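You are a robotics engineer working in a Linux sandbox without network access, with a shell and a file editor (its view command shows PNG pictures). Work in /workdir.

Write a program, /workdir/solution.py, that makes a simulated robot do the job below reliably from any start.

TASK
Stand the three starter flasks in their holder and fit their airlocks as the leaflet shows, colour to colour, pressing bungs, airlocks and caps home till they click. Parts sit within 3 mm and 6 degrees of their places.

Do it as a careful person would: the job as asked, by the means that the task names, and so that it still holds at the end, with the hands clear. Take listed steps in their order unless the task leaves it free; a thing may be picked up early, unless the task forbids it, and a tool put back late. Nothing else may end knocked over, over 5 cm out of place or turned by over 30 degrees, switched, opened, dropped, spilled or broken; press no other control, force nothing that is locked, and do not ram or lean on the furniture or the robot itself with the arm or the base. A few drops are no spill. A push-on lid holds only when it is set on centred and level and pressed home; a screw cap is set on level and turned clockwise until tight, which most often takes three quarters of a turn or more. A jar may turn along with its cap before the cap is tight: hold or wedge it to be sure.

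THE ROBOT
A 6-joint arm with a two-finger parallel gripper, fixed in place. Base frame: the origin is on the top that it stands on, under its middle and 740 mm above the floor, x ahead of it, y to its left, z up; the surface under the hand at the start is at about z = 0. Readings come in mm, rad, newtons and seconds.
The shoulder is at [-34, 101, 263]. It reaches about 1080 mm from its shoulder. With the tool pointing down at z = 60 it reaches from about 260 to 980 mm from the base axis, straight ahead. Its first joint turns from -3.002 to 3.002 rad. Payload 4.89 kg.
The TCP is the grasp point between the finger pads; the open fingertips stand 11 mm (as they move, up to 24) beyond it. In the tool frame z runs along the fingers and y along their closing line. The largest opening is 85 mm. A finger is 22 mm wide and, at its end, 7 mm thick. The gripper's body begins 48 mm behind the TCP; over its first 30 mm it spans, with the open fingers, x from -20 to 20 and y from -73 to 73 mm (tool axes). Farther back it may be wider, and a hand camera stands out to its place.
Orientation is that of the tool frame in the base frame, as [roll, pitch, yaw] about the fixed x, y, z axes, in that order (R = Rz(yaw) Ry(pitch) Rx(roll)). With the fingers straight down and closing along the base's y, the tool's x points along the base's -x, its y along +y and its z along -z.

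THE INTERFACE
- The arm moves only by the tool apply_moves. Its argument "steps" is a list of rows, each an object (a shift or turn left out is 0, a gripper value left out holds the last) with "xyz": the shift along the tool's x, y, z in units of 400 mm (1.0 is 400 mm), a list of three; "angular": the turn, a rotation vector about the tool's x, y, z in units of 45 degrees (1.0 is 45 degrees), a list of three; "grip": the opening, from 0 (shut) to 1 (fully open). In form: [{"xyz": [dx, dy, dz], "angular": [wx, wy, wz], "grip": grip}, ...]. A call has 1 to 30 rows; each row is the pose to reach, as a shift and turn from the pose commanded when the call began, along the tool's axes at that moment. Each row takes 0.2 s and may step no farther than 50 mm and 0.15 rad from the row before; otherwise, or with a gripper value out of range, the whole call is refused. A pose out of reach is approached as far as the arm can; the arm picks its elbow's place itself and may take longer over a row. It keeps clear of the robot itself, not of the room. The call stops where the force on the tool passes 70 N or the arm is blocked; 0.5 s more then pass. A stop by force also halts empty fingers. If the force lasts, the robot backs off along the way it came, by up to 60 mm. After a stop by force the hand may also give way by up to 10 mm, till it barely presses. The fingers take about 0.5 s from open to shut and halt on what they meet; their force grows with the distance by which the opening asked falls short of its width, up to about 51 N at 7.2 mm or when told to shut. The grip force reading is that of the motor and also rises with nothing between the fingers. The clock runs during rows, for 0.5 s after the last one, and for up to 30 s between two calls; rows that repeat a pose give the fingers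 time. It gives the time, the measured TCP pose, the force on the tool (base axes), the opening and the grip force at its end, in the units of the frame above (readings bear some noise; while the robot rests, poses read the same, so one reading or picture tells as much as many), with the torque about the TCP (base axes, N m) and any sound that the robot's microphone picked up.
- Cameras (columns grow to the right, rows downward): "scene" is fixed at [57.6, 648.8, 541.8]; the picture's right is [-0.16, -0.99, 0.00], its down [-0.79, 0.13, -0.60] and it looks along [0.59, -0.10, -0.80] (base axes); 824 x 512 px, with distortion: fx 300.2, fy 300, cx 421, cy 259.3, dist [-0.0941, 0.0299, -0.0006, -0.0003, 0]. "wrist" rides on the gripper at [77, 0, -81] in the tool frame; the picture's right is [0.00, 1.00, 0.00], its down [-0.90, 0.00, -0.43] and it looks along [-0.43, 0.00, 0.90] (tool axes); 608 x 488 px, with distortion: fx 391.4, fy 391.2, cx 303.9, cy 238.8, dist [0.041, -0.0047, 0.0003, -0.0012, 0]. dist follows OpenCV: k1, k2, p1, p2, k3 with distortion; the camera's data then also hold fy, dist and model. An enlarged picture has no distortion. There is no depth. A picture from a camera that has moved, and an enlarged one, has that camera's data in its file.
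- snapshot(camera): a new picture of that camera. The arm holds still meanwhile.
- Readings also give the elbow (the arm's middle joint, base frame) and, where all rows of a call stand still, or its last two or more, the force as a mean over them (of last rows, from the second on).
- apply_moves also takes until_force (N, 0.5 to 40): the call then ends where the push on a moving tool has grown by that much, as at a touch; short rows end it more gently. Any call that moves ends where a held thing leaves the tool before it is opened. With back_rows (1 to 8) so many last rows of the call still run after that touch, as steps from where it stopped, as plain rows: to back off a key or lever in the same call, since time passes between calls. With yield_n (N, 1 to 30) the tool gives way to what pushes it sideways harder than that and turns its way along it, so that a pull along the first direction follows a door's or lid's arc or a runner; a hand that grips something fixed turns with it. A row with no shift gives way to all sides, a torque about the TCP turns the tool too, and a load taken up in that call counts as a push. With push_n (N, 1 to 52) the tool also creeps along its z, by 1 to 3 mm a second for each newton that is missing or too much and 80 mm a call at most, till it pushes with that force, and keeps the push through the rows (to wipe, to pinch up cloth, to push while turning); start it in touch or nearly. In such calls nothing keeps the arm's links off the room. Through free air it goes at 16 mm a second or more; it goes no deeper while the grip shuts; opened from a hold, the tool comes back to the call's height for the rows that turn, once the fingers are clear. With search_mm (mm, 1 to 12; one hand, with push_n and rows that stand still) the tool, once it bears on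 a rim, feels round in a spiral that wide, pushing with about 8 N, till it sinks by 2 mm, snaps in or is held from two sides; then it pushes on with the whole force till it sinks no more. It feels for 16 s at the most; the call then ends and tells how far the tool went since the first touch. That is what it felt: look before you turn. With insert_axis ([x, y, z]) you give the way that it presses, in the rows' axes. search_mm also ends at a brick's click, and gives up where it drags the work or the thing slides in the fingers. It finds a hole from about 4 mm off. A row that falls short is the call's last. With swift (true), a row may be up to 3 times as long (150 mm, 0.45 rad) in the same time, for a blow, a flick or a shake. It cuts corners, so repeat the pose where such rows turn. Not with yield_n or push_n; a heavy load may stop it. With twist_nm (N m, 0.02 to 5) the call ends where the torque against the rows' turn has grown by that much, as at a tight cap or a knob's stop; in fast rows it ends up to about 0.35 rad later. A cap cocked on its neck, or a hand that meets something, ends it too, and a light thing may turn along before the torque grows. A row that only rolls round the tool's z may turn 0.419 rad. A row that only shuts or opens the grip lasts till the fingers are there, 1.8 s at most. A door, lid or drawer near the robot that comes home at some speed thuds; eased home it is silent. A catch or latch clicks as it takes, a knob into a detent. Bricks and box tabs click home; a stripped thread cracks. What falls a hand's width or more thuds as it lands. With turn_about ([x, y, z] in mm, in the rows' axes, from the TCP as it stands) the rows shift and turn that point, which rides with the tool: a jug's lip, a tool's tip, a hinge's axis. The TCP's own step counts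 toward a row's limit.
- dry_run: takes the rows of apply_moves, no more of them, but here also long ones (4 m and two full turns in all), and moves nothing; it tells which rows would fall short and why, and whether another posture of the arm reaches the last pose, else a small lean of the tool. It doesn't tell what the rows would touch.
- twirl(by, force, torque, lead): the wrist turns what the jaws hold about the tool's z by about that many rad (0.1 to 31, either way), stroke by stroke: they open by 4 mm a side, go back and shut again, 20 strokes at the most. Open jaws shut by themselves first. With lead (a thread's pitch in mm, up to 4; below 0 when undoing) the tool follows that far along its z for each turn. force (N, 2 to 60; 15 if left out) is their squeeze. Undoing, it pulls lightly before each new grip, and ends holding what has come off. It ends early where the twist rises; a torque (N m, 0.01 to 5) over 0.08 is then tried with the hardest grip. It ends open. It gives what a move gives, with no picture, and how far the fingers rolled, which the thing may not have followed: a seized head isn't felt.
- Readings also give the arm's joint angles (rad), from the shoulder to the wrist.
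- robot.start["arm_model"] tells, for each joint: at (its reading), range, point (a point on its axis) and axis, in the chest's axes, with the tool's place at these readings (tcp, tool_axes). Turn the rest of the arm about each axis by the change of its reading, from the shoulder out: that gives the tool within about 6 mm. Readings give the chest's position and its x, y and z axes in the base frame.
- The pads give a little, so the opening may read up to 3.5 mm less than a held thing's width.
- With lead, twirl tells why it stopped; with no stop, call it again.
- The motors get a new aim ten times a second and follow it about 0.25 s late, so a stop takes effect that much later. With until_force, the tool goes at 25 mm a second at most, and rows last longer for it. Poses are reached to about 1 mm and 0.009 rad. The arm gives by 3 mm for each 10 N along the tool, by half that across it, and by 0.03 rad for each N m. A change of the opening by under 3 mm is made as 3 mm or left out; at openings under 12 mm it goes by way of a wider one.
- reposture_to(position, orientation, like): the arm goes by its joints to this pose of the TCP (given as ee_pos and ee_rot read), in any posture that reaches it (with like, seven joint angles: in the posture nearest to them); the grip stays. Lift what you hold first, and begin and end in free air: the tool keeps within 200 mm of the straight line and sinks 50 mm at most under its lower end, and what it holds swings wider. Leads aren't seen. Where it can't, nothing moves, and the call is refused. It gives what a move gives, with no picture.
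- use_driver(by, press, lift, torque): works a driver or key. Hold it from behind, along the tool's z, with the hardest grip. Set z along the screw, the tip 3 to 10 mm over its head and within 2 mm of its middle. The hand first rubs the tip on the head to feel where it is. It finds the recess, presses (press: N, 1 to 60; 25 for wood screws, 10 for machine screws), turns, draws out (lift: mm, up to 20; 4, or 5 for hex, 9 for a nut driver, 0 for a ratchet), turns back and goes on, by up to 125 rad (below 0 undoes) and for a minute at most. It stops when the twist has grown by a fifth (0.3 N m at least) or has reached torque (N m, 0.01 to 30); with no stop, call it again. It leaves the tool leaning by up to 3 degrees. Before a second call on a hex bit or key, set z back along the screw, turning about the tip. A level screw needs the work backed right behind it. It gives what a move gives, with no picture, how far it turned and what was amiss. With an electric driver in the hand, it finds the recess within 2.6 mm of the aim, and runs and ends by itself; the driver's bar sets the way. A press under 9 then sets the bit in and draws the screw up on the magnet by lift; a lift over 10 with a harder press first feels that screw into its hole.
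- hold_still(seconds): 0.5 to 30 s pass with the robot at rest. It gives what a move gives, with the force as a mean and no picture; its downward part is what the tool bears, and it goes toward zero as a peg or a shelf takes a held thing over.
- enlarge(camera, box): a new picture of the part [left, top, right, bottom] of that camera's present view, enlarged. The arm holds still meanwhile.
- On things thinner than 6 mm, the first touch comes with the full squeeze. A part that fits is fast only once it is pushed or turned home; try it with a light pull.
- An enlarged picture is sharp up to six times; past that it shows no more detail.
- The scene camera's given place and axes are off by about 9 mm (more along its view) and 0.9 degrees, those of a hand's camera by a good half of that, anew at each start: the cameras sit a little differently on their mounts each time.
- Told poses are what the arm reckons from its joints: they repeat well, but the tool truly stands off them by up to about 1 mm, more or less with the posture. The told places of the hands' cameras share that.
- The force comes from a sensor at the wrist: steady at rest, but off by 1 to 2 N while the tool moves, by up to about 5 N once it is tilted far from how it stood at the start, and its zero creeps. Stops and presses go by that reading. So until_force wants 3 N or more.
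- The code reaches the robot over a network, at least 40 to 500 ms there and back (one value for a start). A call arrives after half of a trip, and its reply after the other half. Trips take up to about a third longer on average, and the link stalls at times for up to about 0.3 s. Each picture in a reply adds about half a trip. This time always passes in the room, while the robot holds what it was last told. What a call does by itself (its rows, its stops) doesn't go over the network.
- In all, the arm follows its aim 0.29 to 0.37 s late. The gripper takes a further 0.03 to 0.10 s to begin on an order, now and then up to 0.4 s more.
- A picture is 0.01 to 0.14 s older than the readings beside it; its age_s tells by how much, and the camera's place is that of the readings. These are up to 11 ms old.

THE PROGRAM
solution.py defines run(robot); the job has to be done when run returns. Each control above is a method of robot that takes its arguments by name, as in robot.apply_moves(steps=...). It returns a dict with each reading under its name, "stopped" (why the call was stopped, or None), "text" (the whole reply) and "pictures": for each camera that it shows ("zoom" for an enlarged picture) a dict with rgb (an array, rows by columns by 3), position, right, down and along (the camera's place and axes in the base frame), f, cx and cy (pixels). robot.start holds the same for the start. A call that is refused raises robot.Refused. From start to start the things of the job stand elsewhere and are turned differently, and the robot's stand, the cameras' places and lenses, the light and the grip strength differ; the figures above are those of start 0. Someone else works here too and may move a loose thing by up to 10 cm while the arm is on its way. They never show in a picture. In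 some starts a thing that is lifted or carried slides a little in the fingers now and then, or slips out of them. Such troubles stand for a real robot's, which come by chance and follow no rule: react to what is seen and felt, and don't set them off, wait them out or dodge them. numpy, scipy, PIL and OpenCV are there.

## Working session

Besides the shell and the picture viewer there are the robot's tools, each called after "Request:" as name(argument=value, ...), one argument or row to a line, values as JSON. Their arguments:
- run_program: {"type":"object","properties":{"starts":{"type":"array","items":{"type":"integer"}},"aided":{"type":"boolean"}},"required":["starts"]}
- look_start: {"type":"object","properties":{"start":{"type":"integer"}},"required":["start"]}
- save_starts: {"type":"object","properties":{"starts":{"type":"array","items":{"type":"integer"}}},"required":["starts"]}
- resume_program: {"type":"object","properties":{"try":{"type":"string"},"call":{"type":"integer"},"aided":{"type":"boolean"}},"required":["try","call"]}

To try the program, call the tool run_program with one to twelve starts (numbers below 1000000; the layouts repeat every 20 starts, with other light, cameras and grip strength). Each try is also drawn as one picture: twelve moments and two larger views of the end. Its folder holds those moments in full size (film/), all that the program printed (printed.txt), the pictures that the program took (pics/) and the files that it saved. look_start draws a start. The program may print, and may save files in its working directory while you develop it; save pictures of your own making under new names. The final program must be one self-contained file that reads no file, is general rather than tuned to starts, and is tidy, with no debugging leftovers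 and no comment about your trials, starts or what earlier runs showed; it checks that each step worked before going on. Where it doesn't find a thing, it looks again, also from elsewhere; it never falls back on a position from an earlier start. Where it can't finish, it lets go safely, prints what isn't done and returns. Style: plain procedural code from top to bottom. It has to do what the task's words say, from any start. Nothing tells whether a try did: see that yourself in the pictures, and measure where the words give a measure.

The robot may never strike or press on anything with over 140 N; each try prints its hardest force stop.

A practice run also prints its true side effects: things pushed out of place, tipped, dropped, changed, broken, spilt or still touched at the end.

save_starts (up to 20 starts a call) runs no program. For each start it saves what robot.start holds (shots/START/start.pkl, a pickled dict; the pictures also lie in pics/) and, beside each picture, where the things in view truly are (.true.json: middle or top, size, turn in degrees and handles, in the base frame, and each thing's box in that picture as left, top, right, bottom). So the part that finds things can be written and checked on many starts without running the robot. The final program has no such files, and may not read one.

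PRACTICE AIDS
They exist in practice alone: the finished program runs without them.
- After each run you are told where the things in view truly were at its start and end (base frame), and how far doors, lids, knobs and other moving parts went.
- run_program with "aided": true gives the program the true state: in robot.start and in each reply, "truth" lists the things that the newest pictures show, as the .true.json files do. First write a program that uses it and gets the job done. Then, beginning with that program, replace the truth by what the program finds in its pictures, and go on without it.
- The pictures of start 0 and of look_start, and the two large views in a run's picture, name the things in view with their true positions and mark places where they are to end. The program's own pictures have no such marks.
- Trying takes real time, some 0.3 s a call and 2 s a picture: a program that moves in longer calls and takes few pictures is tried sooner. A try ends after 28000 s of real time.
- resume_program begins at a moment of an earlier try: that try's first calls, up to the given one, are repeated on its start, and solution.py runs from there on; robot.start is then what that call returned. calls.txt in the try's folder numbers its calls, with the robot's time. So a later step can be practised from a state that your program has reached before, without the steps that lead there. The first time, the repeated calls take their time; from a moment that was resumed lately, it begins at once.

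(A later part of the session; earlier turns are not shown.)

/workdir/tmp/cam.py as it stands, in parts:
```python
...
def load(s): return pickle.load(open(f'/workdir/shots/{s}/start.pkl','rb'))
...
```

```bash
cd /workdir && cat > tmp/t110.py <<'E'
import pickle,glob,sys,numpy as np,os
np.set_printoptions(precision=2,suppress=True,linewidth=200)
rows=[]
for d in sorted(sum([glob.glob('/workdir/runs/'+g) for g in sys.argv[1:]],[])):
    ps=sorted(glob.glob(d+'/log/p*.pkl'))
    if not ps: continue
    raw,st,truth=pickle.load(open(ps[-1],'rb'))
    T={t['name']:t for t in truth}
    H=st['holder']
    def col(c): 
        try: return [T[f'{c} {n}'] for n in ('taped flask','bung','banded airlock','dust cap')]
        except KeyError: return None
    y,b,r=col('yellow'),col('blue'),col('red')
    if y is None or y[-1]['centre'][2]<200: continue
    rows.append(dict(run=os.path.basename(d),Ho=H['o'],HR=H['R'],y=np.array([t['centre'] for t in y],float),yaw=y[0]['yaw'],ft=[t['foot_top_z'] for t in y],tilt=y[0]['tilt'],
       b=np.array(b[0]['centre'],float) if b and b[-1]['centre'][2]>200 else None, r=np.array(r[0]['centre'],float) if r and r[-1]['centre'][2]>200 else None))
pickle.dump(rows,open('/workdir/tmp/yel.pkl','wb'))
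print(len(rows)); print(truth[0])
E
python tmp/t110.py '073*' '074*' '08[6-9]*' && cat > tmp/t111.py <<'E'
import pickle,numpy as np
np.set_printoptions(precision=2,suppress=True,linewidth=200)
rows=pickle.load(open('/workdir/tmp/yel.pkl','rb'))
G={}
for r in rows:
    q=int(round(np.arctan2(r['HR'][1,0],r['HR'][0,0])/(np.pi/2)))%4
    r['q']=q; a=q*np.pi/2; r['R']=np.array([[np.cos(a),-np.sin(a),0],[np.sin(a),np.cos(a),0],[0,0,1]])
    loc=r['Ho']@r['R']
    G.setdefault(q,[]).append(r)
for q,rs in G.items():
    L=np.array([r['Ho']@r['R'] for r in rs]); base=L[0]+np.round((L-L[0])/50)*50-L[0]+L[0]
    res=(L-L[0])-np.round((L-L[0])/50)*50+L[0]
    print(q,len(rs),'holder est mod50',res.mean(0),res.std(0),'yaw',np.degrees(np.mean([np.arctan2((r['R'].T@r['HR'])[1,0],(r['R'].T@r['HR'])[0,0]) for r in rs])))
    for r,l in zip(rs,L): r['off']=np.round((l-L[0])/50)*50
    for k,dx in (('b',108),('r',-108)):
        B=np.array([r[k]@r['R']-r['off']-(dx,0,0) for r in rs if r[k] is not None]); print('   ',k,B.mean(0),B.std(0))
    Y=np.array([r['y']@r['R']-r['off'] for r in rs]); print('    y',Y.mean(0).tolist())
E
python tmp/t111.py
```

```text
60
{'name': 'red taped flask', 'centre': [242.0, 432.0, 76.0], 'size': [85.0, 85.0, 140.0], 'yaw': 152.0, 'tilt': 0, 'foot_top_z': [6.0, 146.0]}
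1 43 holder est mod50 [ 489.98 -192.93    0.  ] [0.53 0.7  0.  ] yaw -0.04100565634435817
    b [ 490.07 -192.7    76.  ] [0.33 0.67 0.  ]
    r [ 490.02 -193.28   76.  ] [0.82 1.09 0.  ]
    y [[493.7674418604651, -191.34883720930227, 78.23255813953489], [497.90697674418607, -188.3720930232558, 144.02325581395348], [500.0, -186.7906976744186, 179.02325581395348], [502.7674418604651, -184.7906976744186, 223.0]]
3 3 holder est mod50 [340.52 257.41  -0.  ] [0.66 0.38 0.  ] yaw -0.03269266741472379
    b [341. 258.  76.] [0. 0. 0.]
    r [340.67 257.33  76.  ] [0.47 0.47 0.  ]
    y [[343.6666666666666, 258.66666666666674, 78.0], [347.33333333333326, 262.00000000000006, 144.0], [349.33333333333326, 264.00000000000006, 179.0], [352.33333333333326, 266.00000000000006, 223.0]]
0 4 holder est mod50 [ 490.47 -192.42    0.  ] [0.4  0.49 0.  ] yaw 0.04309618125942132
    b [ 490.   -192.33   76.  ] [0.   0.47 0.  ]
    r [ 490. -193.   76.] [0.71 0.   0.  ]
    y [[493.75, -191.75, 78.0], [498.0, -188.5, 144.0], [500.0, -186.75, 179.0], [502.75, -185.0, 223.0]]
2 10 holder est mod50 [-759.62  256.97   -0.  ] [0.83 0.73 0.  ] yaw -0.0047109504433550595
    b [-759.7  257.4   76.1] [0.64 0.49 0.3 ]
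    r [-759.8  256.1   76. ] [0.75 0.83 0.  ]
    y [[-756.8, 258.99999999999994, 78.2], [-752.8, 262.69999999999993, 144.0], [-750.8, 264.59999999999997, 179.0], [-748.5, 266.99999999999994, 223.0]]
```

```bash
cd /workdir && cat > tmp/t112.py <<'E'
import pickle,numpy as np
np.set_printoptions(precision=2,suppress=True,linewidth=200)
rows=pickle.load(open('/workdir/tmp/yel.pkl','rb'))
C={1:(490.0,-192.8),0:(490.0,-192.6),2:(-759.7,257.1),3:(340.6,257.6)}
hs=np.array([70,136,171,215.]); A=np.c_[np.ones(4),hs]
out=[]
for r in rows:
    q=int(round(np.arctan2(r['HR'][1,0],r['HR'][0,0])/(np.pi/2)))%4; a=q*np.pi/2
    R=np.array([[np.cos(a),-np.sin(a),0],[np.sin(a),np.cos(a),0],[0,0,1]])
    c=np.array(C[q]); c=c+np.round(((r['Ho']@R)[:2]-c)/50)*50
    Y=(r['y']@R)[:,:2]-c
    b,s=np.linalg.lstsq(A,Y,rcond=None)[0]
    n=np.array([.7071,.7071]); m=np.array([.7071,-.7071])
    out.append(((r['yaw']-90*q)%22.5,b@n,b@m,np.degrees(s@n),np.degrees(s@m),np.degrees(np.hypot(*s)),r['y'][0,2],r['y'][1,2],r['ft'][0][0],r['ft'][0][1]))
out=np.array(sorted(out))
print('yaw a p tilt_n tilt_m tilt z zb foot top')
for lo,hi in ((0,8),(8,10),(10,12),(12,13.5),(13.5,15),(15,17),(17,23)):
    k=(out[:,0]>=lo)&(out[:,0]<hi)
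    if k.any(): print(lo,hi,k.sum(),out[k].mean(0),'sd',out[k].std(0)[1:6])
E
python tmp/t112.py
```

```text
yaw a p tilt_n tilt_m tilt z zb foot top
10 12 1 [ 11.    -0.73  -0.76   4.47   1.17   4.62  79.   145.     4.   153.  ] sd [0. 0. 0. 0. 0.]
12 13.5 7 [ 12.71  -1.98   0.43   4.46   0.96   4.61  78.86 144.     4.43 152.57] sd [0.59 0.21 0.17 0.69 0.19]
13.5 15 47 [ 13.9   -1.72   0.87   4.36   0.52   4.42  78.04 144.     4.53 152.45] sd [0.62 0.49 0.2  0.48 0.18]
15 17 5 [ 15.3   -2.18   1.29   4.56   0.23   4.57  78.6  144.     4.2  152.6 ] sd [0.32 0.42 0.13 0.3  0.12]
```

```bash
cd /workdir && cp tmp/final_090.py solution.py && cat tmp/t107.py && python tmp/t107.py '08[6-9]*' | tail -45; cat tmp/x_drop.py; for d in runs/07[5-9]_* runs/08[0-5]_*; do echo "## $d"; head -c 700 $d/printed.txt | head -5 | cut -c1-160; done
```

```text
exec(open('/workdir/tmp/lib.py').read())
import glob,re
reset()
rows=[]
for run in sorted(sum([glob.glob('runs/'+a) for a in sys.argv[1:]],[])):
    fs=sorted(glob.glob(run+'/log/p*.pkl'))
    if len(fs)<30: continue
    data=[pickle.load(open(f,'rb')) for f in fs[len(fs)//2:]]
    hung={}
    c=None
    for l in open(run+'/full.txt'):
        m=re.match(r'== fit bell (\w+)',l)
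        if m: c=m.group(1)
        m=re.match(r'  hung (\d+) calls, tilt mrad (\S+) off \[([^\]]*)\]',l)
        if m: hung[c]=(float(m.group(2)),np.array(m.group(3).split(),float))
    c='yellow'
    for k,(raw,st,T) in enumerate(data):
        b=[q for q in st['parts'] if q['kind']=='bell' and q['colour']==c]
        if b and b[0]['state']=='fitted': break
    else: continue
    R=np.array([raw['right'],raw['down'],raw['along']]).T@S.camera_axes
    fl=[q for q in st['parts'] if q['kind']=='flask' and q['colour']==c][0]
    down=unit(axis_of(fl)*(1,1,0)); side=np.cross(UP,down); F=np.array([down,side]).T
    def off(T):
        P={t['name'].split()[-1]:np.array(t['centre'],float) for t in T if t['name'].startswith(c) and t['centre'][2]>72}
        if 'airlock' not in P: return np.zeros(2)*np.nan
        B=[t for t in T if 'white airlock bell' in t['name'] and np.linalg.norm(t['centre']-P['airlock'])<20]
        return (B[0]['centre']-(P['airlock']+8*axis_of(fl)))@F if B else np.zeros(2)*np.nan
    o1,o2=off(T),off(data[-1][2])
    rows.append(np.r_[o1,o2])
    print(run[5:],'drop',o1,'end',o2,'hand lean',round(np.degrees(angle_between(R[:,2],-axis_of(fl)))),'closing line at',round(np.degrees(np.arctan2(R[:,1]@side,R[:,1]@down)))%180,'tilt',hung[c][0],'off',hung[c][1]@F)
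A=np.array(rows); print(np.nanmean(A,0),np.nanstd(A,0))
086_start1036 drop [-0.5  -1.41] end [ 0.13 -0.63] hand lean 12 closing line at 118 tilt 2.5 off [ 0.17 -0.27]
086_start1037 drop [ 1.56 -0.27] end [ 1.56 -0.27] hand lean 0 closing line at 169 tilt 0.8 off [-0.06  0.28]
086_start1038 drop [ 1.49 -0.14] end [0.63 0.36] hand lean 0 closing line at 90 tilt 1.6 off [0.19 0.12]
086_start1039 drop [2.2 0.2] end [2.2 0.2] hand lean 12 closing line at 116 tilt 6.7 off [ 0.29 -0.12]
086_start1040 drop [-1.29 -0.77] end [ 0.11 -0.64] hand lean 0 closing line at 28 tilt 1.9 off [0.05 0.22]
086_start1041 drop [ 2.8  -0.97] end [ 3.56 -0.32] hand lean 0 closing line at 18 tilt 1.5 off [-0.11 -0.49]
086_start1043 drop [ 1.61 -0.21] end [ 1.61 -0.21] hand lean 0 closing line at 43 tilt 2.4 off [-0.05 -0.08]
086_start1044 drop [-1.32 -0.71] end [-0.62  0.  ] hand lean 12 closing line at 75 tilt 1.6 off [-0.14 -0.71]
086_start1045 drop [ 0.23 -0.48] end [ 0.23 -0.48] hand lean 12 closing line at 114 tilt 0.7 off [ 0.34 -0.64]
086_start1046 drop [-1.17 -0.87] end [-0.31 -1.37] hand lean 12 closing line at 15 tilt 1.9 off [-0.3   0.29]
086_start1047 drop [-0.64 -0.  ] end [-0.64 -0.  ] hand lean 12 closing line at 126 tilt 2.8 off [-0.07  0.07]
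086_start1048 drop [ 0.13 -0.65] end [-1.28 -0.76] hand lean 0 closing line at 20 tilt 1.9 off [-0.09  0.21]
088_start1041 drop [-1.37 -0.72] end [-0.68  0.  ] hand lean 0 closing line at 9 tilt 0.8 off [ 0.14 -0.14]
088_start1049 drop [ 0.18 -2.08] end [ 0.18 -2.08] hand lean 0 closing line at 168 tilt 2.0 off [0.28 0.02]
088_start1050 drop [-0.63 -0.  ] end [0.76 0.29] hand lean 0 closing line at 57 tilt 2.1 off [ 0.11 -0.19]
088_start1051 drop [-0.62  0.  ] end [-1.3  -0.73] hand lean 12 closing line at 92 tilt 0.6 off [-0.21 -0.08]
088_start1052 drop [-0.02  0.79] end [0.76 0.17] hand lean 0 closing line at 75 tilt 0.9 off [0.62 0.79]
088_start1053 drop [ 0.74 -0.03] end [ 0.02 -0.72] hand lean 0 closing line at 156 tilt 2.2 off [-0.2   0.36]
088_start1054 drop [0.13 3.07] end [0.13 3.07] hand lean 24 closing line at 110 tilt 0.5 off [ 0.25 -0.16]
088_start1055 drop [-0.02  0.78] end [-0.02  0.78] hand lean 36 closing line at 111 tilt 2.7 off [-0.41  0.45]
088_start1056 drop [0.07 0.7 ] end [0.78 1.41] hand lean 0 closing line at 172 tilt 1.2 off [-0.07 -0.21]
088_start1057 drop [0.79 0.04] end [0.79 0.04] hand lean 0 closing line at 151 tilt 1.4 off [-0.3   0.56]
088_start1058 drop [-0.68 -0.  ] end [ 0.07 -0.66] hand lean 0 closing line at 79 tilt 5.2 off [ 0.16 -0.27]
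088_start1059 drop [ 0.51 -1.92] end [ 0.51 -1.92] hand lean 0 closing line at 58 tilt 2.4 off [-0.16 -0.25]
089_start1060 drop [ 1.83 -1.68] end [ 2.66 -2.24] hand lean 0 closing line at 11 tilt 3.5 off [-0.11  0.56]
089_start1061 drop [-1.43 -0.64] end [-0.66  0.  ] hand lean 0 closing line at 10 tilt 0.9 off [-0.23 -0.19]
089_start1062 drop [-0.65 -0.  ] end [-0.65 -0.  ] hand lean 0 closing line at 16 tilt 0.5 off [-0.1  0.2]
089_start1063 drop [-0.64 -1.41] end [ 0.07 -2.11] hand lean 0 closing line at 45 tilt 3.7 off [ 0.15 -0.56]
089_start1064 drop [-0.71  1.41] end [-1.37  0.66] hand lean 0 closing line at 131 tilt 0.9 off [-0.38  0.33]
089_start1065 drop [-0.64 -0.  ] end [-0.64 -0.  ] hand lean 12 closing line at 117 tilt 1.3 off [0.5  0.75]
089_start1066 drop [-1.23 -0.81] end [ 0.17 -0.59] hand lean 0 closing line at 17 tilt 0.8 off [0.14 0.02]
089_start1067 drop [0.75 0.04] end [0.75 0.04] hand lean 24 closing line at 166 tilt 1.4 off [0.21 0.08]
089_start1068 drop [ 2.86 -0.73] end [ 2.16 -0.02] hand lean 0 closing line at 7 tilt 2.8 off [-0.14 -0.14]
089_start1069 drop [0.07 0.67] end [-0.68  0.  ] hand lean 0 closing line at 169 tilt 3.5 off [-0.43 -0.12]
089_start1070 drop [-0.29 -1.38] end [-0.29 -1.38] hand lean 0 closing line at 59 tilt 1.2 off [0.09 0.53]
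089_start1071 drop [-0.62  0.  ] end [-0.62  0.  ] hand lean 12 closing line at 88 tilt 1.2 off [-0.17  0.11]
[ 0.1  -0.28  0.28 -0.28] [1.15 0.96 1.11 0.98]

VARIANTS = [dict(), dict(grip=18.5), dict(open=85)]
def experiment():
    res = {}
    trial = 0
    for colour in COLOURS[::-1] * 2:
      try:
        part = part_named('bell', colour)
        search(part)
        move_aside(part)
        HOLDS['bell'] = HOLDS['bell']
        g = grasps_for(part, HOLDS['bell'][:1])[0]
        fresh, last = True, None
        while trial < 120:
            if fresh:
                for _ in range(3):
                    if not is_upright(part): move_aside(part)
                pick = plan_reach(part, part, g)
                p, R0 = hand_pose(part, g, pick['spin']); S.opening = 39.5; travel(p + 60 * UP, R0)
                home, fresh = part['o'].copy(), False
            V = VARIANTS[trial % len(VARIANTS)]
            S.opening = 39.5
            slide(part['o'] - R0 @ g['o'] + 60 * UP, R0)
            pics = [take_picture()]
            adjust(pics, [at_rest(part)], (12, 6, 3, 2))
            fell = true_of(part)['tilt'] > 20
            if last is not None:
                d = (part['o'] - before) @ R0
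                res.setdefault(last, []).append(np.r_[d[:2] * (np.nan if fell else 1), tilts]); say(1, trial, last, d, true_of(part)['tilt'], np.degrees(tilts).round(2).tolist())
            last = None
            if fell or np.linalg.norm(true_of(part)['centre'] - middle_of(part)) > 3:
                search(part); fresh = True
                continue
            p = part['o'] - R0 @ g['o']
            slide(p + 25 * UP); steer(p, R0); set_opening(V.get('grip', 0))
            Rg = S.R
            before = part['o'] + ((S.p - part['o']) @ R0[:, 1]) * R0[:, 1] - S.p
            drop = 14
            q = home - R0 @ g['o'] + drop * UP
            send([(q + 30 * UP, R0)] * 2 + [(q + 15 * UP, R0), (q, R0)])
            want = turn((turn_vector(Rg @ R0.T) @ R0[:, 1]) * R0[:, 1]) @ R0
            n = 0
            while n < 7 and np.linalg.norm((turn_vector(S.R @ want.T))[:2]) > 0.0025:
                steer(S.p, want); n += 1
            tilts = np.r_[(turn_vector(S.R @ want.T) @ R0)[:2], (turn_vector(Rg @ R0.T) @ R0)[:2], np.radians(n)]
            before = (before + S.p) * (1, 1, 0) + part['o'] * (0, 0, 1)
            set_opening(V.get('open', 39.5))
            last = trial % len(VARIANTS); trial += 1
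        break
      except Exception as t:
        print('lost', repr(t)); S.held = S.grasp = None; set_opening(60); slide(S.aim_p + 100 * UP)
    pickle.dump(res, open('drop.pkl', 'wb'))
    for v, d in res.items():
        d = np.array(d); m = np.nanmedian(d[:, :2], 0)
        print(VARIANTS[v], len(d), 'fell', np.isnan(d[:, 0]).sum(), m.round(2).tolist(), np.sort(np.linalg.norm(d[:, :2] - m, axis=1)).round(1), np.degrees(d[:, 2:]).std(0).round(2).tolist())
## runs/075_start1027
Traceback (most recent call last):
## runs/076_start1027
0 1 [0.07, -0.67] [0.0, 0.0] 0.0
1 1 [0.97, 4.25] [0.0, 0.0] 0.0
## runs/077_start1027
Traceback (most recent call last):
## runs/078_start1027
lost Trouble('the fingers met something')
{} 4 fell 2 [0.53, -0.56] [0.4 0.4 nan nan] [0.23, 0.26, 0.13, 0.14, 0.0]
{'level': 1} 2 fell 0 [-0.03, -0.42] [0.4 0.4] [0.0, 0.06, 0.0, 0.2, 0.5]
solution.py:1932: RuntimeWarning: All-NaN slice encountered
  d = np.array(d); m = np.nanmedian(d[:, :2], 0)
## runs/079_start1027
lost Trouble('the arm was stopped on its way (out of reach)')
lost Trouble('the arm was stopped on its way (out of reach)')
{} 40 fell 8 [-0.01, -0.16] [0.  0.  0.1 0.1 0.1 0.1 0.2 0.2 0.3 0.3 0.3 0.4 0.4 0.4 0.5 0.5 0.5 0.6 0.6 0.6 0.6 0.6 0.8 0.8 0.8 1.  1.1 1.1 1.4 1.5 1.6 2.8 nan
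{'grip': 18.5} 40 fell 4 [0.08, -0.01] [0.  0.1 0.1 0.1 0.1 0.1 0.1 0.1 0.1 0.2 0.2 0.2 0.2 0.3 0.3 0.3 0.3 0.3 0.3 0.4 0.4 0.4 0.4 0.4 0.5 0.5 0.6 0.6 0.6 0.7 
{'open': 85} 39 fell 4 [0.08, -0.07] [0.  0.  0.1 0.1 0.1 0.1 0.2 0.2 0.2 0.2 0.2 0.2 0.2 0.2 0.3 0.3 0.3 0.3 0.3 0.3 0.3 0
## runs/080_start1027
[325.8 295.5  26.9] [315.8 267.7  90.4] [0.16, 0.23, 2.78, 3.24, 1.19, -1.02] [0.14, 0.4, -0.91] [0.62, 0.71, 1.38, 1.37, 1.62, 2.07]
DRY would fall short: row 25 (row 25: the arm would meet the robot's body; short by 4.0 mm and 0.0 rad; no clear posture reaches the last pose from here; it doe
REPLY time: 1086.0
ee_pos: [315.6, 267.6, 94.3]
ee_rot: [3.14, 0.438, -1.913]
## runs/081_start1027
0 0 [-6.1 -0.5 -2.2] [ 0.3 -0.1 -1.1] [0 0 0 0 0 0] [ 0. -0.  0. -0.  0.  0.]
0 1 [-6.1 -0.5 -2.2] [ 0.3 -0.1 -1.1] [0 0 0 0 0 0] [ 0.4  0.1 -0.1  0.1  1.   0.4]
0 2 [-6.1 -0.5 -2.2] [ 0.3 -0.1 -1.1] [0 0 0 0 0 0] [ 0.8  0.2 -0.2  0.1  2.   0.8]
0 3 [-6.1 -0.5 -2.2] [ 0.3 -0.1 -1.1] [0 0 0 0 0 0] [ 1.1  0.2 -0.3  0.2  3.   1.1]
0 4 [-6.1 -0.5 -2.2] [ 0.3 -0.1 -1.1] [0 0 0 0 0 0] [ 1.5  0.3 -0.4  0.2  4.   1.5]
## runs/082_start1027
1 {} rms tilt [4.8 5.  5.2 4.8 4.9 4.3 4.1] rms off [0.5 0.7 0.7 0.5 0.6 0.6 0.5] z max 0.7973660609353033
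   2 0.7 [0, 0, 0, 7, 7, 7, 7, 7, 7, 7, 7, 7]
   2.5 0.8 [0, 0, 0, 0, 7, 7, 7, 7, 7, 7, 7, 7]
   1.5 1 [0, 0, 7, 7, 7, 7, 7, 7, 7, 7, 7, 7]
0.5 {} rms tilt [5.3 4.2 4.8 4.7 4.4 4.6 4.4] rms off [0.6 0.5 0.4 0.4 0.5 0.6 0.5] z max 0.708903253333176
## runs/083_start1027
1 (4, 0.06, 2) rms tilt [6.1 5.2 4.9 4.4 4.1 3.9] rms off [0.8 0.5 0.6 0.5 0.5 0.5] z max 0.9703575208739608
   2 0.7 [0, 1, 1, 4, 6, 6, 6, 6, 6, 6, 6, 6]
   2.5 0.8 [0, 0, 0, 1, 2, 4, 6, 6, 6, 6, 6, 6]
   1.5 1 [0, 0, 5, 6, 6, 6, 6, 6, 6, 6, 6, 6]
0.5 (4, 0.06, 2) rms tilt [4.8 3.9 3.5 5.  4.  3.9] rms off [0.6 0.5 0.3 0.3 0.5 0.4] z max 0.8942482318422549
## runs/084_start1027
tilt excursion (4, 9, 4) (-3, 3, 4) (-3, 3, -1) (1, 7, 2) (1, 7, 2) (1, 4, 2) (3, 5, 2) (3, 6, 4) (0, 2, 4) (0, 7, 2) (4, 3, -2) (6, 2, 6) (-1, 1, -3) (0, 3, -1
scattered aims ((3, -5, 6), (4, 0, 7)) ((3, 5, 0), (2, 5, 2)) ((6, 8, 2), (3, 4, 0)) ((5, 4, -1), (9, 1, 1)) ((7, -5, 9), (3, 1, 5)) ((5, -4, -3), (6, 2, -1)) (
spins (-2, 0, -3) (5, 5, -1) (4, 7, 3) (8, 2, 3) (7, 4, 2) (5, 6, 6) (4, 5, -1) (3, 7, 3) (6, 3, 1) (5, 5, 4) (4, 6, 4) (2, 9, 1) (6, 2, 3) (5, 4, 0)
shifts (5, 4, 0) (5, 4, 0) (5, 4,
## runs/085_start1027
== fit bell blue call 180 t 335.5 cpu 1
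  hung 6 calls, tilt mrad 0.9 off [-0.6 -0.4 -0.6]
  done NO CLICK [bell est [143.8 648.2 184.9] tilt 0.0 err [ 1.8  0.2 -0.1] true tilt 0 z [164.0, 206.0]]
== fit bell yellow call 198 t 362.0 cpu 1
  hung 5 calls, tilt mrad 1.3 off [0.4 0.4 0.4]
```

```bash
cd /workdir; ls; cmp solution.py tmp/final_090.py && echo same; wc -l dev/*.py; ls runs | tail -5
```

```text
__pycache__
build.sh
dev
pics
runs
shots
solution.py
start0
tmp
same
    79 dev/base0.py
   109 dev/dev.py
    20 dev/e1.py
    44 dev/e2.py
    19 dev/e3.py
   307 dev/p1_geometry.py
   203 dev/p2_motion.py
   539 dev/p3_vision.py
   193 dev/p4_plan.py
   547 dev/p5_job.py
    38 dev/survey0.py
    34 dev/x_exp.py
    36 dev/x_shapes.py
     3 dev/x_survey.py
  2171 total
091_start2022
091_start2023
092_start1060
093_start1060
094_start1060
```

```bash
cd /workdir; cat dev/p5_job.py
```

```text
# ---------------------------------------------------------------- looking about

# Places on the bench, in the holder's axes, whose views together cover it.
BENCH_VIEWS = ((-240, -130), (30, -140), (300, -130), (300, 210), (30, 130), (-240, 210))
SEEN = 0.3  # the least likeness of a part that is where it is thought to be


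def view(target, distance, earlier=(), along=None):
    """A list with a picture of a place, taken from another side than the earlier ones; empty if there is no way."""
    sides = [unit(camera(pic)[0] - target) for pic in earlier]
    for nearness in (1, 0.8):
        try:
            travel(*viewpoint(target, nearness * distance, sides, along))
        except Trouble:
            continue
        return [take_picture()]
    return []


def view_bench(earlier=()):
    places = [to_world(S.holder, (x, y, 0)) for x, y in BENCH_VIEWS]
    pics = []
    while places:
        nearest = int(np.argmin([np.linalg.norm(place - S.p) for place in places]))
        pics += view(places.pop(nearest), 480, earlier)
    return pics


def locate_holder():
    """Find the holder from afar, with either camera and from ever higher up, and then from close by."""
    for attempt in range(6):
        name = ("scene", "wrist")[attempt % 2]
        slide(np.r_[S.p[:2], max(S.p[2], 360 + 20 * attempt)], step=ROW_MM)
        far = classify(prepare(S.robot.snapshot(camera=name)["pictures"][name], name == "wrist"), S.cast)
        fit, S.holder = find_holder([far])
        if fit > 0.1:
            adjust([far], [on_table(S.holder)], (4, 3, 2))
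            close = view(S.holder["o"], 480)
            fit, S.holder = find_holder(close or [far], cell=5.0)
            if fit > 0.25:
                adjust(close or [far], [on_table(S.holder, 20)], (14, 8, 4) if close else (4, 3, 2))
                return close
    raise Trouble("the holder was not found")


def calibrate_camera(pics):
    """Find how the camera sits on the hand from views of the holder; begin anew from other guesses while few edges fit."""
    first, fits = dict(S.holder), []
    for attempt in range(10):
        S.mount = S.random.normal(size=6) * MOUNT_DOUBT * (attempt > 0)
        S.holder.update(first)
        fitting = adjust(pics, [on_table(S.holder)], (22, 14, 8, 6, 3, 2), calibrate=True)[0]
        fits.append((fitting, S.mount, dict(S.holder)))
        if fitting > 180 * len(pics):
            break
    _, S.mount, S.holder = max(fits, key=lambda fit: fit[0])
    S.mount_slack = 2.0


def survey():
    """Find the holder, the parts and the fixtures, and how the camera sits on the hand."""
    close = locate_holder()
    S.doubt = 15.0
    wide = view_bench()
    for _ in range(2):
        close += view(S.holder["o"], 340, close)
    pics = wide + close
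    if len(pics) < 2:
        raise Trouble("the arm could not look over the bench")
    table = top_view(pics, [chroma(pic) for pic in pics], to_world(S.holder, grid_of((-380, -300), (400, 180), 0, 10.0)))
    S.cast = np.median(table.reshape(-1, 2), 0) - TABLE_CHROMA
    for pic in pics:
        classify(pic, S.cast)
    calibrate_camera(pics)
    find_fixtures(pics)
    S.parts = [dict(new_thing(kind, colour, S.holder["o"], np.eye(3)), state="lost", failures=0, moves=0)
               for kind in ("flask", "bung", "cap", "airlock", "bell") for colour in COLOURS]
    found = [part for part in S.parts if find_part(pics, part)]
    adjust(pics, [on_table(S.holder)] + [at_rest(part) for part in found], (4, 3, 2), calibrate=True)
    if len(found) < len(S.parts):
        pics += view_bench(wide)
        for part in S.parts:
            if part["state"] == "lost":
                find_part(pics, part)
    S.keep_out, S.doubt = BENCH_GEAR, 0.0


def look_along(part):
    """See which way round a bell or a cap is, from one of its ends."""
    if part["kind"] in ("bell", "cap"):
        for pic in view(middle_of(part), 280, along=axis_of(part)):
            adjust([pic], [at_rest(part)], (10, 5, 3, 2))
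            tell_ends(pic, part)


def search(part, fallen=True):
    """Look for a part round the place where it was, on its seat if it was over that, and then all over the bench."""
    last, part["state"] = middle_of(part), "lost"
    pics = []
    for distance in (400, 340, 440):
        pics += view(last * (1, 1, 0), distance, pics)
        if len(pics) > 1 and find_part(pics, part, last, fallen):
            break
    else:
        over_seat = np.linalg.norm(to_local(seat_of(part), last)[:2]) < 50
        if not (over_seat and find_on_seat(part) or find_part(view_bench(pics) + pics, part, None, True)):
            raise Trouble("it was not found")
    look_along(part)


def shows_bell(pics, seat):
    """Whether the white top of a bell shows inside an airlock; it stands out most in blue light."""
    light = [[sample(pic["rgb"], project(pic, to_world(seat, circle(r, length_of(seat), 24)))[None])[..., 2] for pic in pics]
             for r in (7.5, 15)]
    return np.median(light[0]) > 1.19 * np.median(light[1])


def find_on_seat(part):
    """See whether a part has dropped onto its own seat."""
    if part["kind"] == "flask" or part_named(STEPS[STEPS.index(part["kind"]) - 1], part["colour"])["state"] != "fitted":
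        return False
    seat = seat_of(part)
    pics = view(on_axis(seat, length_of(seat)), 240)
    if part["kind"] == "bell":
        part.update(seat, state="fitted" if pics and shows_bell(pics, seat) else "lost")
    elif pics:
        pics += view(middle_of(seat), 240, pics)
        part.update(seat, o=on_axis(seat, ENTRY[part["kind"]] / 2), state="seated")
        adjust(pics, [freedom([part], part["o"], seat["R"], (1, 1, 6), (0.05, 0.05, 0))], (16, 8, 4, 2))
        if weigh(*likeness(pics, part)) < SEEN:
            part["state"] = "lost"
    return part["state"] != "lost"


def look_again(part, sightings=1):
    """See in a new picture whether a loose part is still where it was seen, and else find it anew.

    The more often it was seen there, the less likeness it takes to believe that."""
    pics, before = [take_picture()], dict(part)

    def has_stayed():
        return all(np.linalg.norm(on_axis(part, h) - on_axis(before, h)) < 5 for h in (0, length_of(part)))

    adjust(pics, [at_rest(part)], (12, 6, 3, 2))
    if weigh(*likeness(pics, part)) < SEEN - 0.12 * sightings * has_stayed():
        part.update(before)
        fallen = part["kind"] != "airlock" and not is_upright(part)
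        if fallen or not find_part(pics, part, middle_of(part)):
            search(part, fallen)
            return False
    if has_stayed():
        tell_ends(pics[0], part)
    return has_stayed()


def measure_column(pics, colour, lean=0.003):
    parts = column(colour)
    adjust(pics, [freedom(parts, parts[0]["o"], np.eye(3), (0.7, 0.7, 0.2), (lean, lean, 0))], (8, 4, 2, 2))


def look_at_load(part, goal):
    """Measure in one picture how the held part sits in the fingers and where the things stand that it goes into.

    That it has slid down or swung between the fingers is believed only where this fits the picture clearly better."""
    pics, start, grip = [take_picture()], dict(part), on_axis(part, S.grasp["height"])
    down_the_neck = part["kind"] == "flask" and unit(camera(pics[0])[0] - grip) @ axis_of(part) > 0.9  # shows no height
    slid, swung = 0 if down_the_neck else 0.92, 0.95 if S.grasp["tries"] > 1 else 0.77
    fits = []
    for drop, swing, belief in ((0, 0, 1), (5, 0, slid), (10, 0, slid), (2, 0.14, swung), (2, -0.14, swung)):
        pivot, twist, shift = grip - drop * UP, turn(swing * S.R[:, 1]), 3 if drop else 1.5
        part.update(o=pivot + twist @ (start["o"] - grip), R=twist @ start["R"])
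        group = freedom([part], pivot, S.R, (shift, 0.5, shift), (0.005, 0.06 if swing else 0.005, 0.005))
        fits.append((belief * (adjust(pics, [group], (12, 6, 3, 2))[0] + 20), dict(part)))
    part.update(max(fits, key=lambda fit: fit[0])[1])
    S.grasp.update(o=(part["o"] - S.p) @ S.R, R=S.R.T @ part["R"])
    if goal["state"] == "fitted" and part["kind"] != "flask":
        measure_column(pics, part["colour"])


# ---------------------------------------------------------------- handling

GIVE = np.array([0.2, 0.2, 0.4])  # mm for each N, along the tool's axes
ENTRY = {"flask": 16.0, "bung": 20.0, "airlock": 28.0, "bell": 60.0, "cap": 9.0}  # how far a part goes into or over its seat
PLAY = {"bung": 2.0, "airlock": 1.1, "cap": 0.9}  # how far off its seat a part still finds its way
PRESS = 62.0  # the hardest push for a click


def fills_hand(grasp):
    return max(grasp["width"] - 12, 4) < S.width < grasp["width"] + 5


def check_hold():
    if not fills_hand(S.grasp):
        raise Trouble("it slipped from the fingers")


def back_off():
    """Leave the close quarters that the hand has gone into."""
    way, S.way_out = S.way_out, None
    if way is not None:
        slide(S.aim_p + way, step=17)


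def pick_up(part, goals):
    """Take a part in a grasp that suits one of the goals; gives that goal."""
    for sightings in range(1, 7):
        plan = plan_move(part, goals)
        if plan is None:
            raise Trouble("there is no room to take it")
        grasp, pick, goal = plan
        p, R = hand_pose(part, grasp, pick["spin"])
        S.opening = pick["opening"]
        travel(p + pick["away"], R)
        if look_again(part, sightings):
            break
    else:
        raise Trouble("it is not where it was seen")
    p, R = hand_pose(part, grasp, pick["spin"])
    steer(p + 0.5 * pick["away"], R, step=18)
    S.way_out = pick["away"]
    if not steer(p, R, until_force=8):
        raise Trouble("the fingers met something")
    set_opening(0)
    if not fills_hand(grasp):
        set_opening(pick["opening"])
        raise Trouble("the fingers did not take it")
    shift, twist = (p - S.p) @ S.R * (1, 0, 1), turn(turn_vector(S.R.T @ R) * (0, 1, 0))  # the pads set the rest right
    S.grasp = dict(grasp, o=twist @ grasp["o"] + shift, R=twist @ grasp["R"], tries=0, origin=dict(part))
    S.held, S.way_out, part["state"] = part, HOVER * pick["out"], "held"
    back_off()
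    check_hold()
    return goal


def bring(pose, *heights, **options):
    """Take the held part straight to one height over a pose after the other, with the least turn of the hand."""
    R = align(axis_of(S.held), axis_of(pose)) @ S.R
    out = axis_of(pose) if pose["state"] == "fitted" else UP
    poses = [(S.aim_p, S.aim_R)]
    for height in heights:
        p = pose["o"] + height * out - R @ S.grasp["o"]
        poses += straight(*poses[-1], p + S.aim_p - S.p, R @ S.R.T @ S.aim_R, 20)
    return send(poses[1:], **options)


def carry(part, goal):
    """Bring the held part over its goal, true to it by sight; gives the pose at which to let go, and the way off."""
    S.grasp["tries"] += 1
    for _ in range(4 if goal["state"] == "fitted" else 1):
        pose = release_pose(S.grasp, seat_of(part) if goal["state"] == "fitted" else goal)
        place = plan_reach(part, pose, S.grasp)
        if place is None:
            raise Trouble("there is no room to put it down")
        p, R = hand_pose(pose, S.grasp, place["spin"])
        travel(p + HOVER * place["out"], R)
        check_hold()
        before = part["o"]
        look_at_load(part, goal)
        if np.linalg.norm(part["o"] - before) < 5:
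            break
    S.way_out = HOVER * place["out"]
    return release_pose(S.grasp, seat_of(part) if goal["state"] == "fitted" else goal), place


def height_over(pose):
    return (S.held["o"] - pose["o"]) @ axis_of(pose)


def press(axis, rest):
    """Press along an axis, harder step by step and with no force across it, till it clicks."""
    for force in np.linspace(0, PRESS, 9)[1:]:
        if S.clicked or not slide(S.aim_p + S.R @ (GIVE * ((S.force - rest - force * axis) @ S.R))):
            break


def feel_in(part, seat):
    """Lower the held part into its seat. Where it meets the rim, try the likeliest spot that is left."""
    entry, play = ENTRY[part["kind"]], PLAY[part["kind"]]
    grid = grid_of((-8, -4), (8.1, 4.1), 0, 1 / 3).reshape(-1, 3)
    chances = np.exp(-np.linalg.norm(grid / (1.5, 0.8, 1), axis=1))  # the fingers hold it truest along their closing line
    nearby = np.exp(-(np.linalg.norm(grid[:, None] - grid, axis=-1) / play) ** 4)
    spots = seat["o"] + grid[:, :2] @ [np.cross(S.R[:, 1], axis_of(seat)), S.R[:, 1]]
    for _ in range(12):
        spot = dict(seat, o=spots[np.argmax(nearby @ chances)])
        bring(spot, height_over(seat) + 1.5, height_over(seat) + 1, -6, until_force=5)
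        check_hold()
        if S.clicked or height_over(seat) < entry - 4:
            return
        if height_over(seat) > entry + 6:
            break
        chances *= 1 - 0.9 * nearby[np.linalg.norm(spots - part["o"], axis=1).argmin()]
    raise Trouble("it did not go in")


def settle(seat):
    """A flask has sixteen flats and sinks deepest at one turn for each: set it down at several turns to find that.

    Where it has to lean, its foot is swung to the pocket's wall on the low side as it goes down."""
    axis, pivot, p, R = axis_of(seat), S.held["o"], S.aim_p, S.aim_R
    swing = turn(0.35 * np.cross(axis, UP))

    def height_at(spin, deepest):
        twist = turn(spin * axis)
        turned, lifted = pivot + twist @ (p - pivot), S.aim_p + (p - S.aim_p) @ axis * axis
        send([(lifted, S.aim_R)] * 2 + straight(lifted, S.aim_R, turned, twist @ R, 20)
             + [(turned - depth * axis, twist @ R) for depth in (0, 7, 12)]
             + [(turned - depth * axis, swing @ twist @ R) for depth in (13, 15, 18, deepest, deepest)])
        check_hold()
        return height_over(seat)

    for sweep in range(3):
        spins, heights = (np.array([-3, -1, 1, 3]) + sweep % 2) * np.pi / 64, []
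        for spin in spins:
            heights.append(height_at(spin, 19))
            if axis[2] > 0.999 and len(heights) > 1 and max(heights[-2:]) < min(heights[-2:] + [1]) + 0.4:
                return  # twice it came down equally far: it stands on the pocket's floor
        for spin in (np.angle(-np.array(heights) @ np.exp(16j * spins)) / 16, spins[np.argmin(heights)]):
            if height_at(spin, 21) < min(heights) + 0.5:
                return


def hang_bell(part, pose):
    """Lower a bell into its airlock and true it up there: it lands without a hop only if it falls square.

    The hand turns in coarse steps, so it is rocked a little till it comes to rest true."""
    if not (bring(seat_of(part), ENTRY["bell"] + 4, 40, until_force=4) and bring(pose, 3, until_force=4)):
        return
    for attempt in range(30):
        error = np.cross(axis_of(part), axis_of(pose))
        if np.linalg.norm(error) < 0.0012 + 0.0001 * attempt:
            break
        R = turn(error / (1.5 + attempt / 2)) @ S.aim_R
        send([(S.aim_p, turn(0.03 * unit(S.random.normal(size=3))) @ R), (S.aim_p, R)])
    slide(S.aim_p + pose["o"] - part["o"], until_force=4)


def lower():
    """Lower the held part plumb till it touches."""
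    slide(S.aim_p - (to_world(S.held, skin(S.held))[:, 2].min() + 8) * UP, step=17, until_force=4)


def let_go(place):
    """Open the fingers and draw back."""
    S.held["state"] = "loose"
    S.held = S.grasp = None
    set_opening(place["opening"])
    S.way_out = place["away"]
    back_off()


def check_column(part):
    """See that a part stands where it belongs, on a flask that stands in its pocket."""
    kind, part["state"] = part["kind"], "fitted"
    pics, expected = [take_picture()], middle_of(part)
    measure_column(pics, part["colour"], {"flask": 0.008, "bung": 0.02}.get(kind, 0.003))
    if kind == "flask" and np.linalg.norm(middle_of(part) - expected) > min(3 + part["failures"], 6):
        part["state"] = "loose"
        raise Trouble("it does not stand well in its pocket")
    if not (shows_bell(pics, part) if kind == "bell" else colour_shown(pics[0], part) > 0.2):
        part["state"] = "loose"
        raise Trouble("it is not to be seen in its place")


def fit(part):
    """Take a part to its seat, press it home and check it."""
    kind = part["kind"]
    if S.held is None:
        pick_up(part, [seat_of(part)])
    seat, place = carry(part, seat_of(part))
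    bring(seat_of(part), ENTRY[kind] + 5)
    rest, S.clicked = S.force, False
    if kind == "bell":
        hang_bell(part, seat)
    elif kind == "flask":
        if not bring(seat, ENTRY[kind] + 4, ENTRY[kind] - 5, until_force=8):
            raise Trouble("it did not go in")
        bring(seat, ENTRY[kind])
        settle(seat)
    else:
        feel_in(part, seat)
        press(axis_of(seat), rest)
    if kind != "bell":
        slide(S.p)  # ease off without dragging it aside
    check_hold()
    if kind == "bell" and height_over(seat) > 4:
        raise Trouble("it did not go in")
    let_go(place)
    part.update(seat_of(part), state="seated")
    if kind in ("flask", "bell") or S.clicked:
        check_column(part)


def press_down(part):
    """Press a part that rests on its seat home with the fingertips."""
    seat = seat_of(part)
    pushes = grasps_for(part, [(HOLDS[part["kind"]][0][0], length_of(part), 0, (0, 12, 24, 36, 48), 0)])
    ways = [(push, way) for push in pushes if (way := plan_reach(part, seat, push))]
    if not ways:
        raise Trouble("there is no room to press it")
    push, way = min(ways, key=lambda pair: pair[0]["cost"] + pair[1]["cost"])
    p, R = hand_pose(seat, push, way["spin"])
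    S.opening = 25.0
    travel(p + HOVER * axis_of(seat), R)
    rest, S.clicked, S.way_out = S.force, False, way["away"]
    steer(p - 5 * axis_of(seat), R, until_force=5)
    press(axis_of(seat), rest)
    slide(S.p + 6 * axis_of(seat))
    back_off()
    if not S.clicked:
        raise Trouble("it did not click")
    part.update(seat)
    check_column(part)


def move_aside(part):
    """Put a part down on a free spot of the table, or else back where it was taken from."""
    spots = free_spots(part)
    if S.held is None:
        spots = [pick_up(part, spots)]
    ways = [(spot, dict(spot, o=spot["o"] + lift * UP)) for lift in (0, 10) for spot in spots + [S.grasp["origin"]]]
    spot, over = next((way for way in ways if plan_reach(part, way[1], S.grasp)), ways[0])
    _, place = carry(part, over)
    if angle_between(axis_of(part), axis_of(spot)) < 0.15:  # the hand has no room to follow a wider swing
        bring(spot, 26)
    lower()
    check_hold()
    let_go(place)
    part.update(spot, failures=part["failures"], moves=part["moves"] + 1)
    look_again(part)
    look_along(part)


def make_room(part):
    """Move a part aside if that is easy, and else the nearest loose one that can be taken."""
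    part["failures"] += 1
    gaps = [(distance_to(part, to_world(other, skin(other))).min(), other) for other in S.parts
            if other["state"] == "loose" and other is not part and other["moves"] < 2]
    neighbours = [(other, np.inf) for gap, other in sorted(gaps, key=lambda pair: pair[0]) if gap < 70]
    for other, most in [(part, 140)] + neighbours + [(part, np.inf)]:
        if plan_move(other, free_spots(other), most) is not None:
            return move_aside(other)
    raise Trouble("there is no room to take it")


def recover(part):
    """After a step has failed, get the hand clear; a part that it doesn't hold has to be looked for anew."""
    if S.held is not None and not fills_hand(S.grasp):
        part, S.held, S.grasp = S.held, None, None
        S.way_out = 40 * UP
    back_off()
    if S.held is None and part["state"] not in ("seated", "fitted"):
        part["state"] = "lost"


# ---------------------------------------------------------------- the job

TRIES = 10
FAULTS = (Trouble, ValueError, cv2.error)  # a measurement can also fail for want of anything to measure


def begin(robot):
    S.robot, S.held, S.grasp, S.way_out, S.clicked, S.opening = robot, None, None, None, False, 85.0
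    S.fixtures, S.parts, S.faces = [], [], {}
    S.keep_out, S.doubt = BENCH_GEAR + UNSEEN, 35.0  # the doubt about where the wall is
    S.mount, S.mount_slack, S.cast = np.zeros(6), 7.0, np.zeros(2)
    S.random = np.random.default_rng(0)
    note(robot.start)
    S.aim_p, S.aim_R = S.p, S.R
    wrist = robot.start["pictures"]["wrist"]
    S.camera_place = (np.array(wrist["position"]) - S.p) @ S.R
    S.camera_axes = turn(turn_vector(np.array([wrist["right"], wrist["down"], wrist["along"]]) @ S.R))


def given_up(part):
    """Whether this part, or one that goes under it, has failed too often."""
    return any(other["colour"] == part["colour"] and other["state"] != "fitted" and other["failures"] >= TRIES
               and STEPS.index(other["kind"]) <= STEPS.index(part["kind"]) for other in S.parts)


def next_part():
    """The part to fit next: of the first step that isn't done, the one whose seat is farthest off."""
    for kind in STEPS:
        waiting = [part for part in S.parts if part["kind"] == kind and part["state"] != "fitted" and not given_up(part)]
        if waiting:
            return max(waiting, key=lambda part: (part["state"] in ("held", "seated"), np.linalg.norm(seat_of(part)["o"][:2])))
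    return None


def work():
    """Fit one part after the other, and deal with whatever comes between."""
    for _ in range(100):
        part = next_part()
        if part is None and S.held is None or S.held is not None and S.held["failures"] > TRIES + 2:
            return
        lost = [other for other in S.parts if other["state"] == "lost" and not given_up(other)]
        blocking = [other for other in S.parts if other["state"] == "loose" and other["failures"] < TRIES
                    and is_in_the_way(other)]
        if S.held is not None:
            again = S.held is part and not blocking and S.grasp["tries"] < 3 and S.grasp["firm"]
            part, action = S.held, fit if again else move_aside
        elif lost:
            part, action = lost[0], search
        elif part["state"] == "seated":
            action = press_down
        elif blocking:
            part, action = blocking[0], make_room
        else:
            plan = plan_move(part, [seat_of(part)], np.inf if part["failures"] else 200)
            action = make_room if plan is None or part["failures"] % 5 == 4 else fit
        try:
            action(part)
        except FAULTS as trouble:
            print(f"{name_of(part)}: {trouble}")
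            part["failures"] += 1
            recover(part)


def finish():
    """Set down whatever is still held, take the hand clear and look the work over."""
    if S.held is not None:
        lower()
        let_go({"opening": 70, "away": -STAND_OFF * S.R[:, 2]})
    pics = view(on_axis(S.holder, 150), 430)
    if not pics:
        slide(S.aim_p + 100 * UP)
    for colour in COLOURS:
        if pics and column(colour):
            measure_column(pics, colour)
            top = max(column(colour), key=lambda part: part["o"][2])
            if colour_shown(pics[0], top) < 0.2:
                top["state"] = "lost"


def run(robot):
    begin(robot)
    try:
        survey()
        work()
    except FAULTS as trouble:
        print(f"Stopped: {trouble}.")
    if S.parts:
        finish()
    left = [f"{colour} {kind}" for kind in STEPS for colour in COLOURS
            if not S.parts or part_named(kind, colour)["state"] != "fitted"]
    print("Not done: " + ", ".join(left) if left else "All three flasks stand in the holder with their airlocks fitted.")
```

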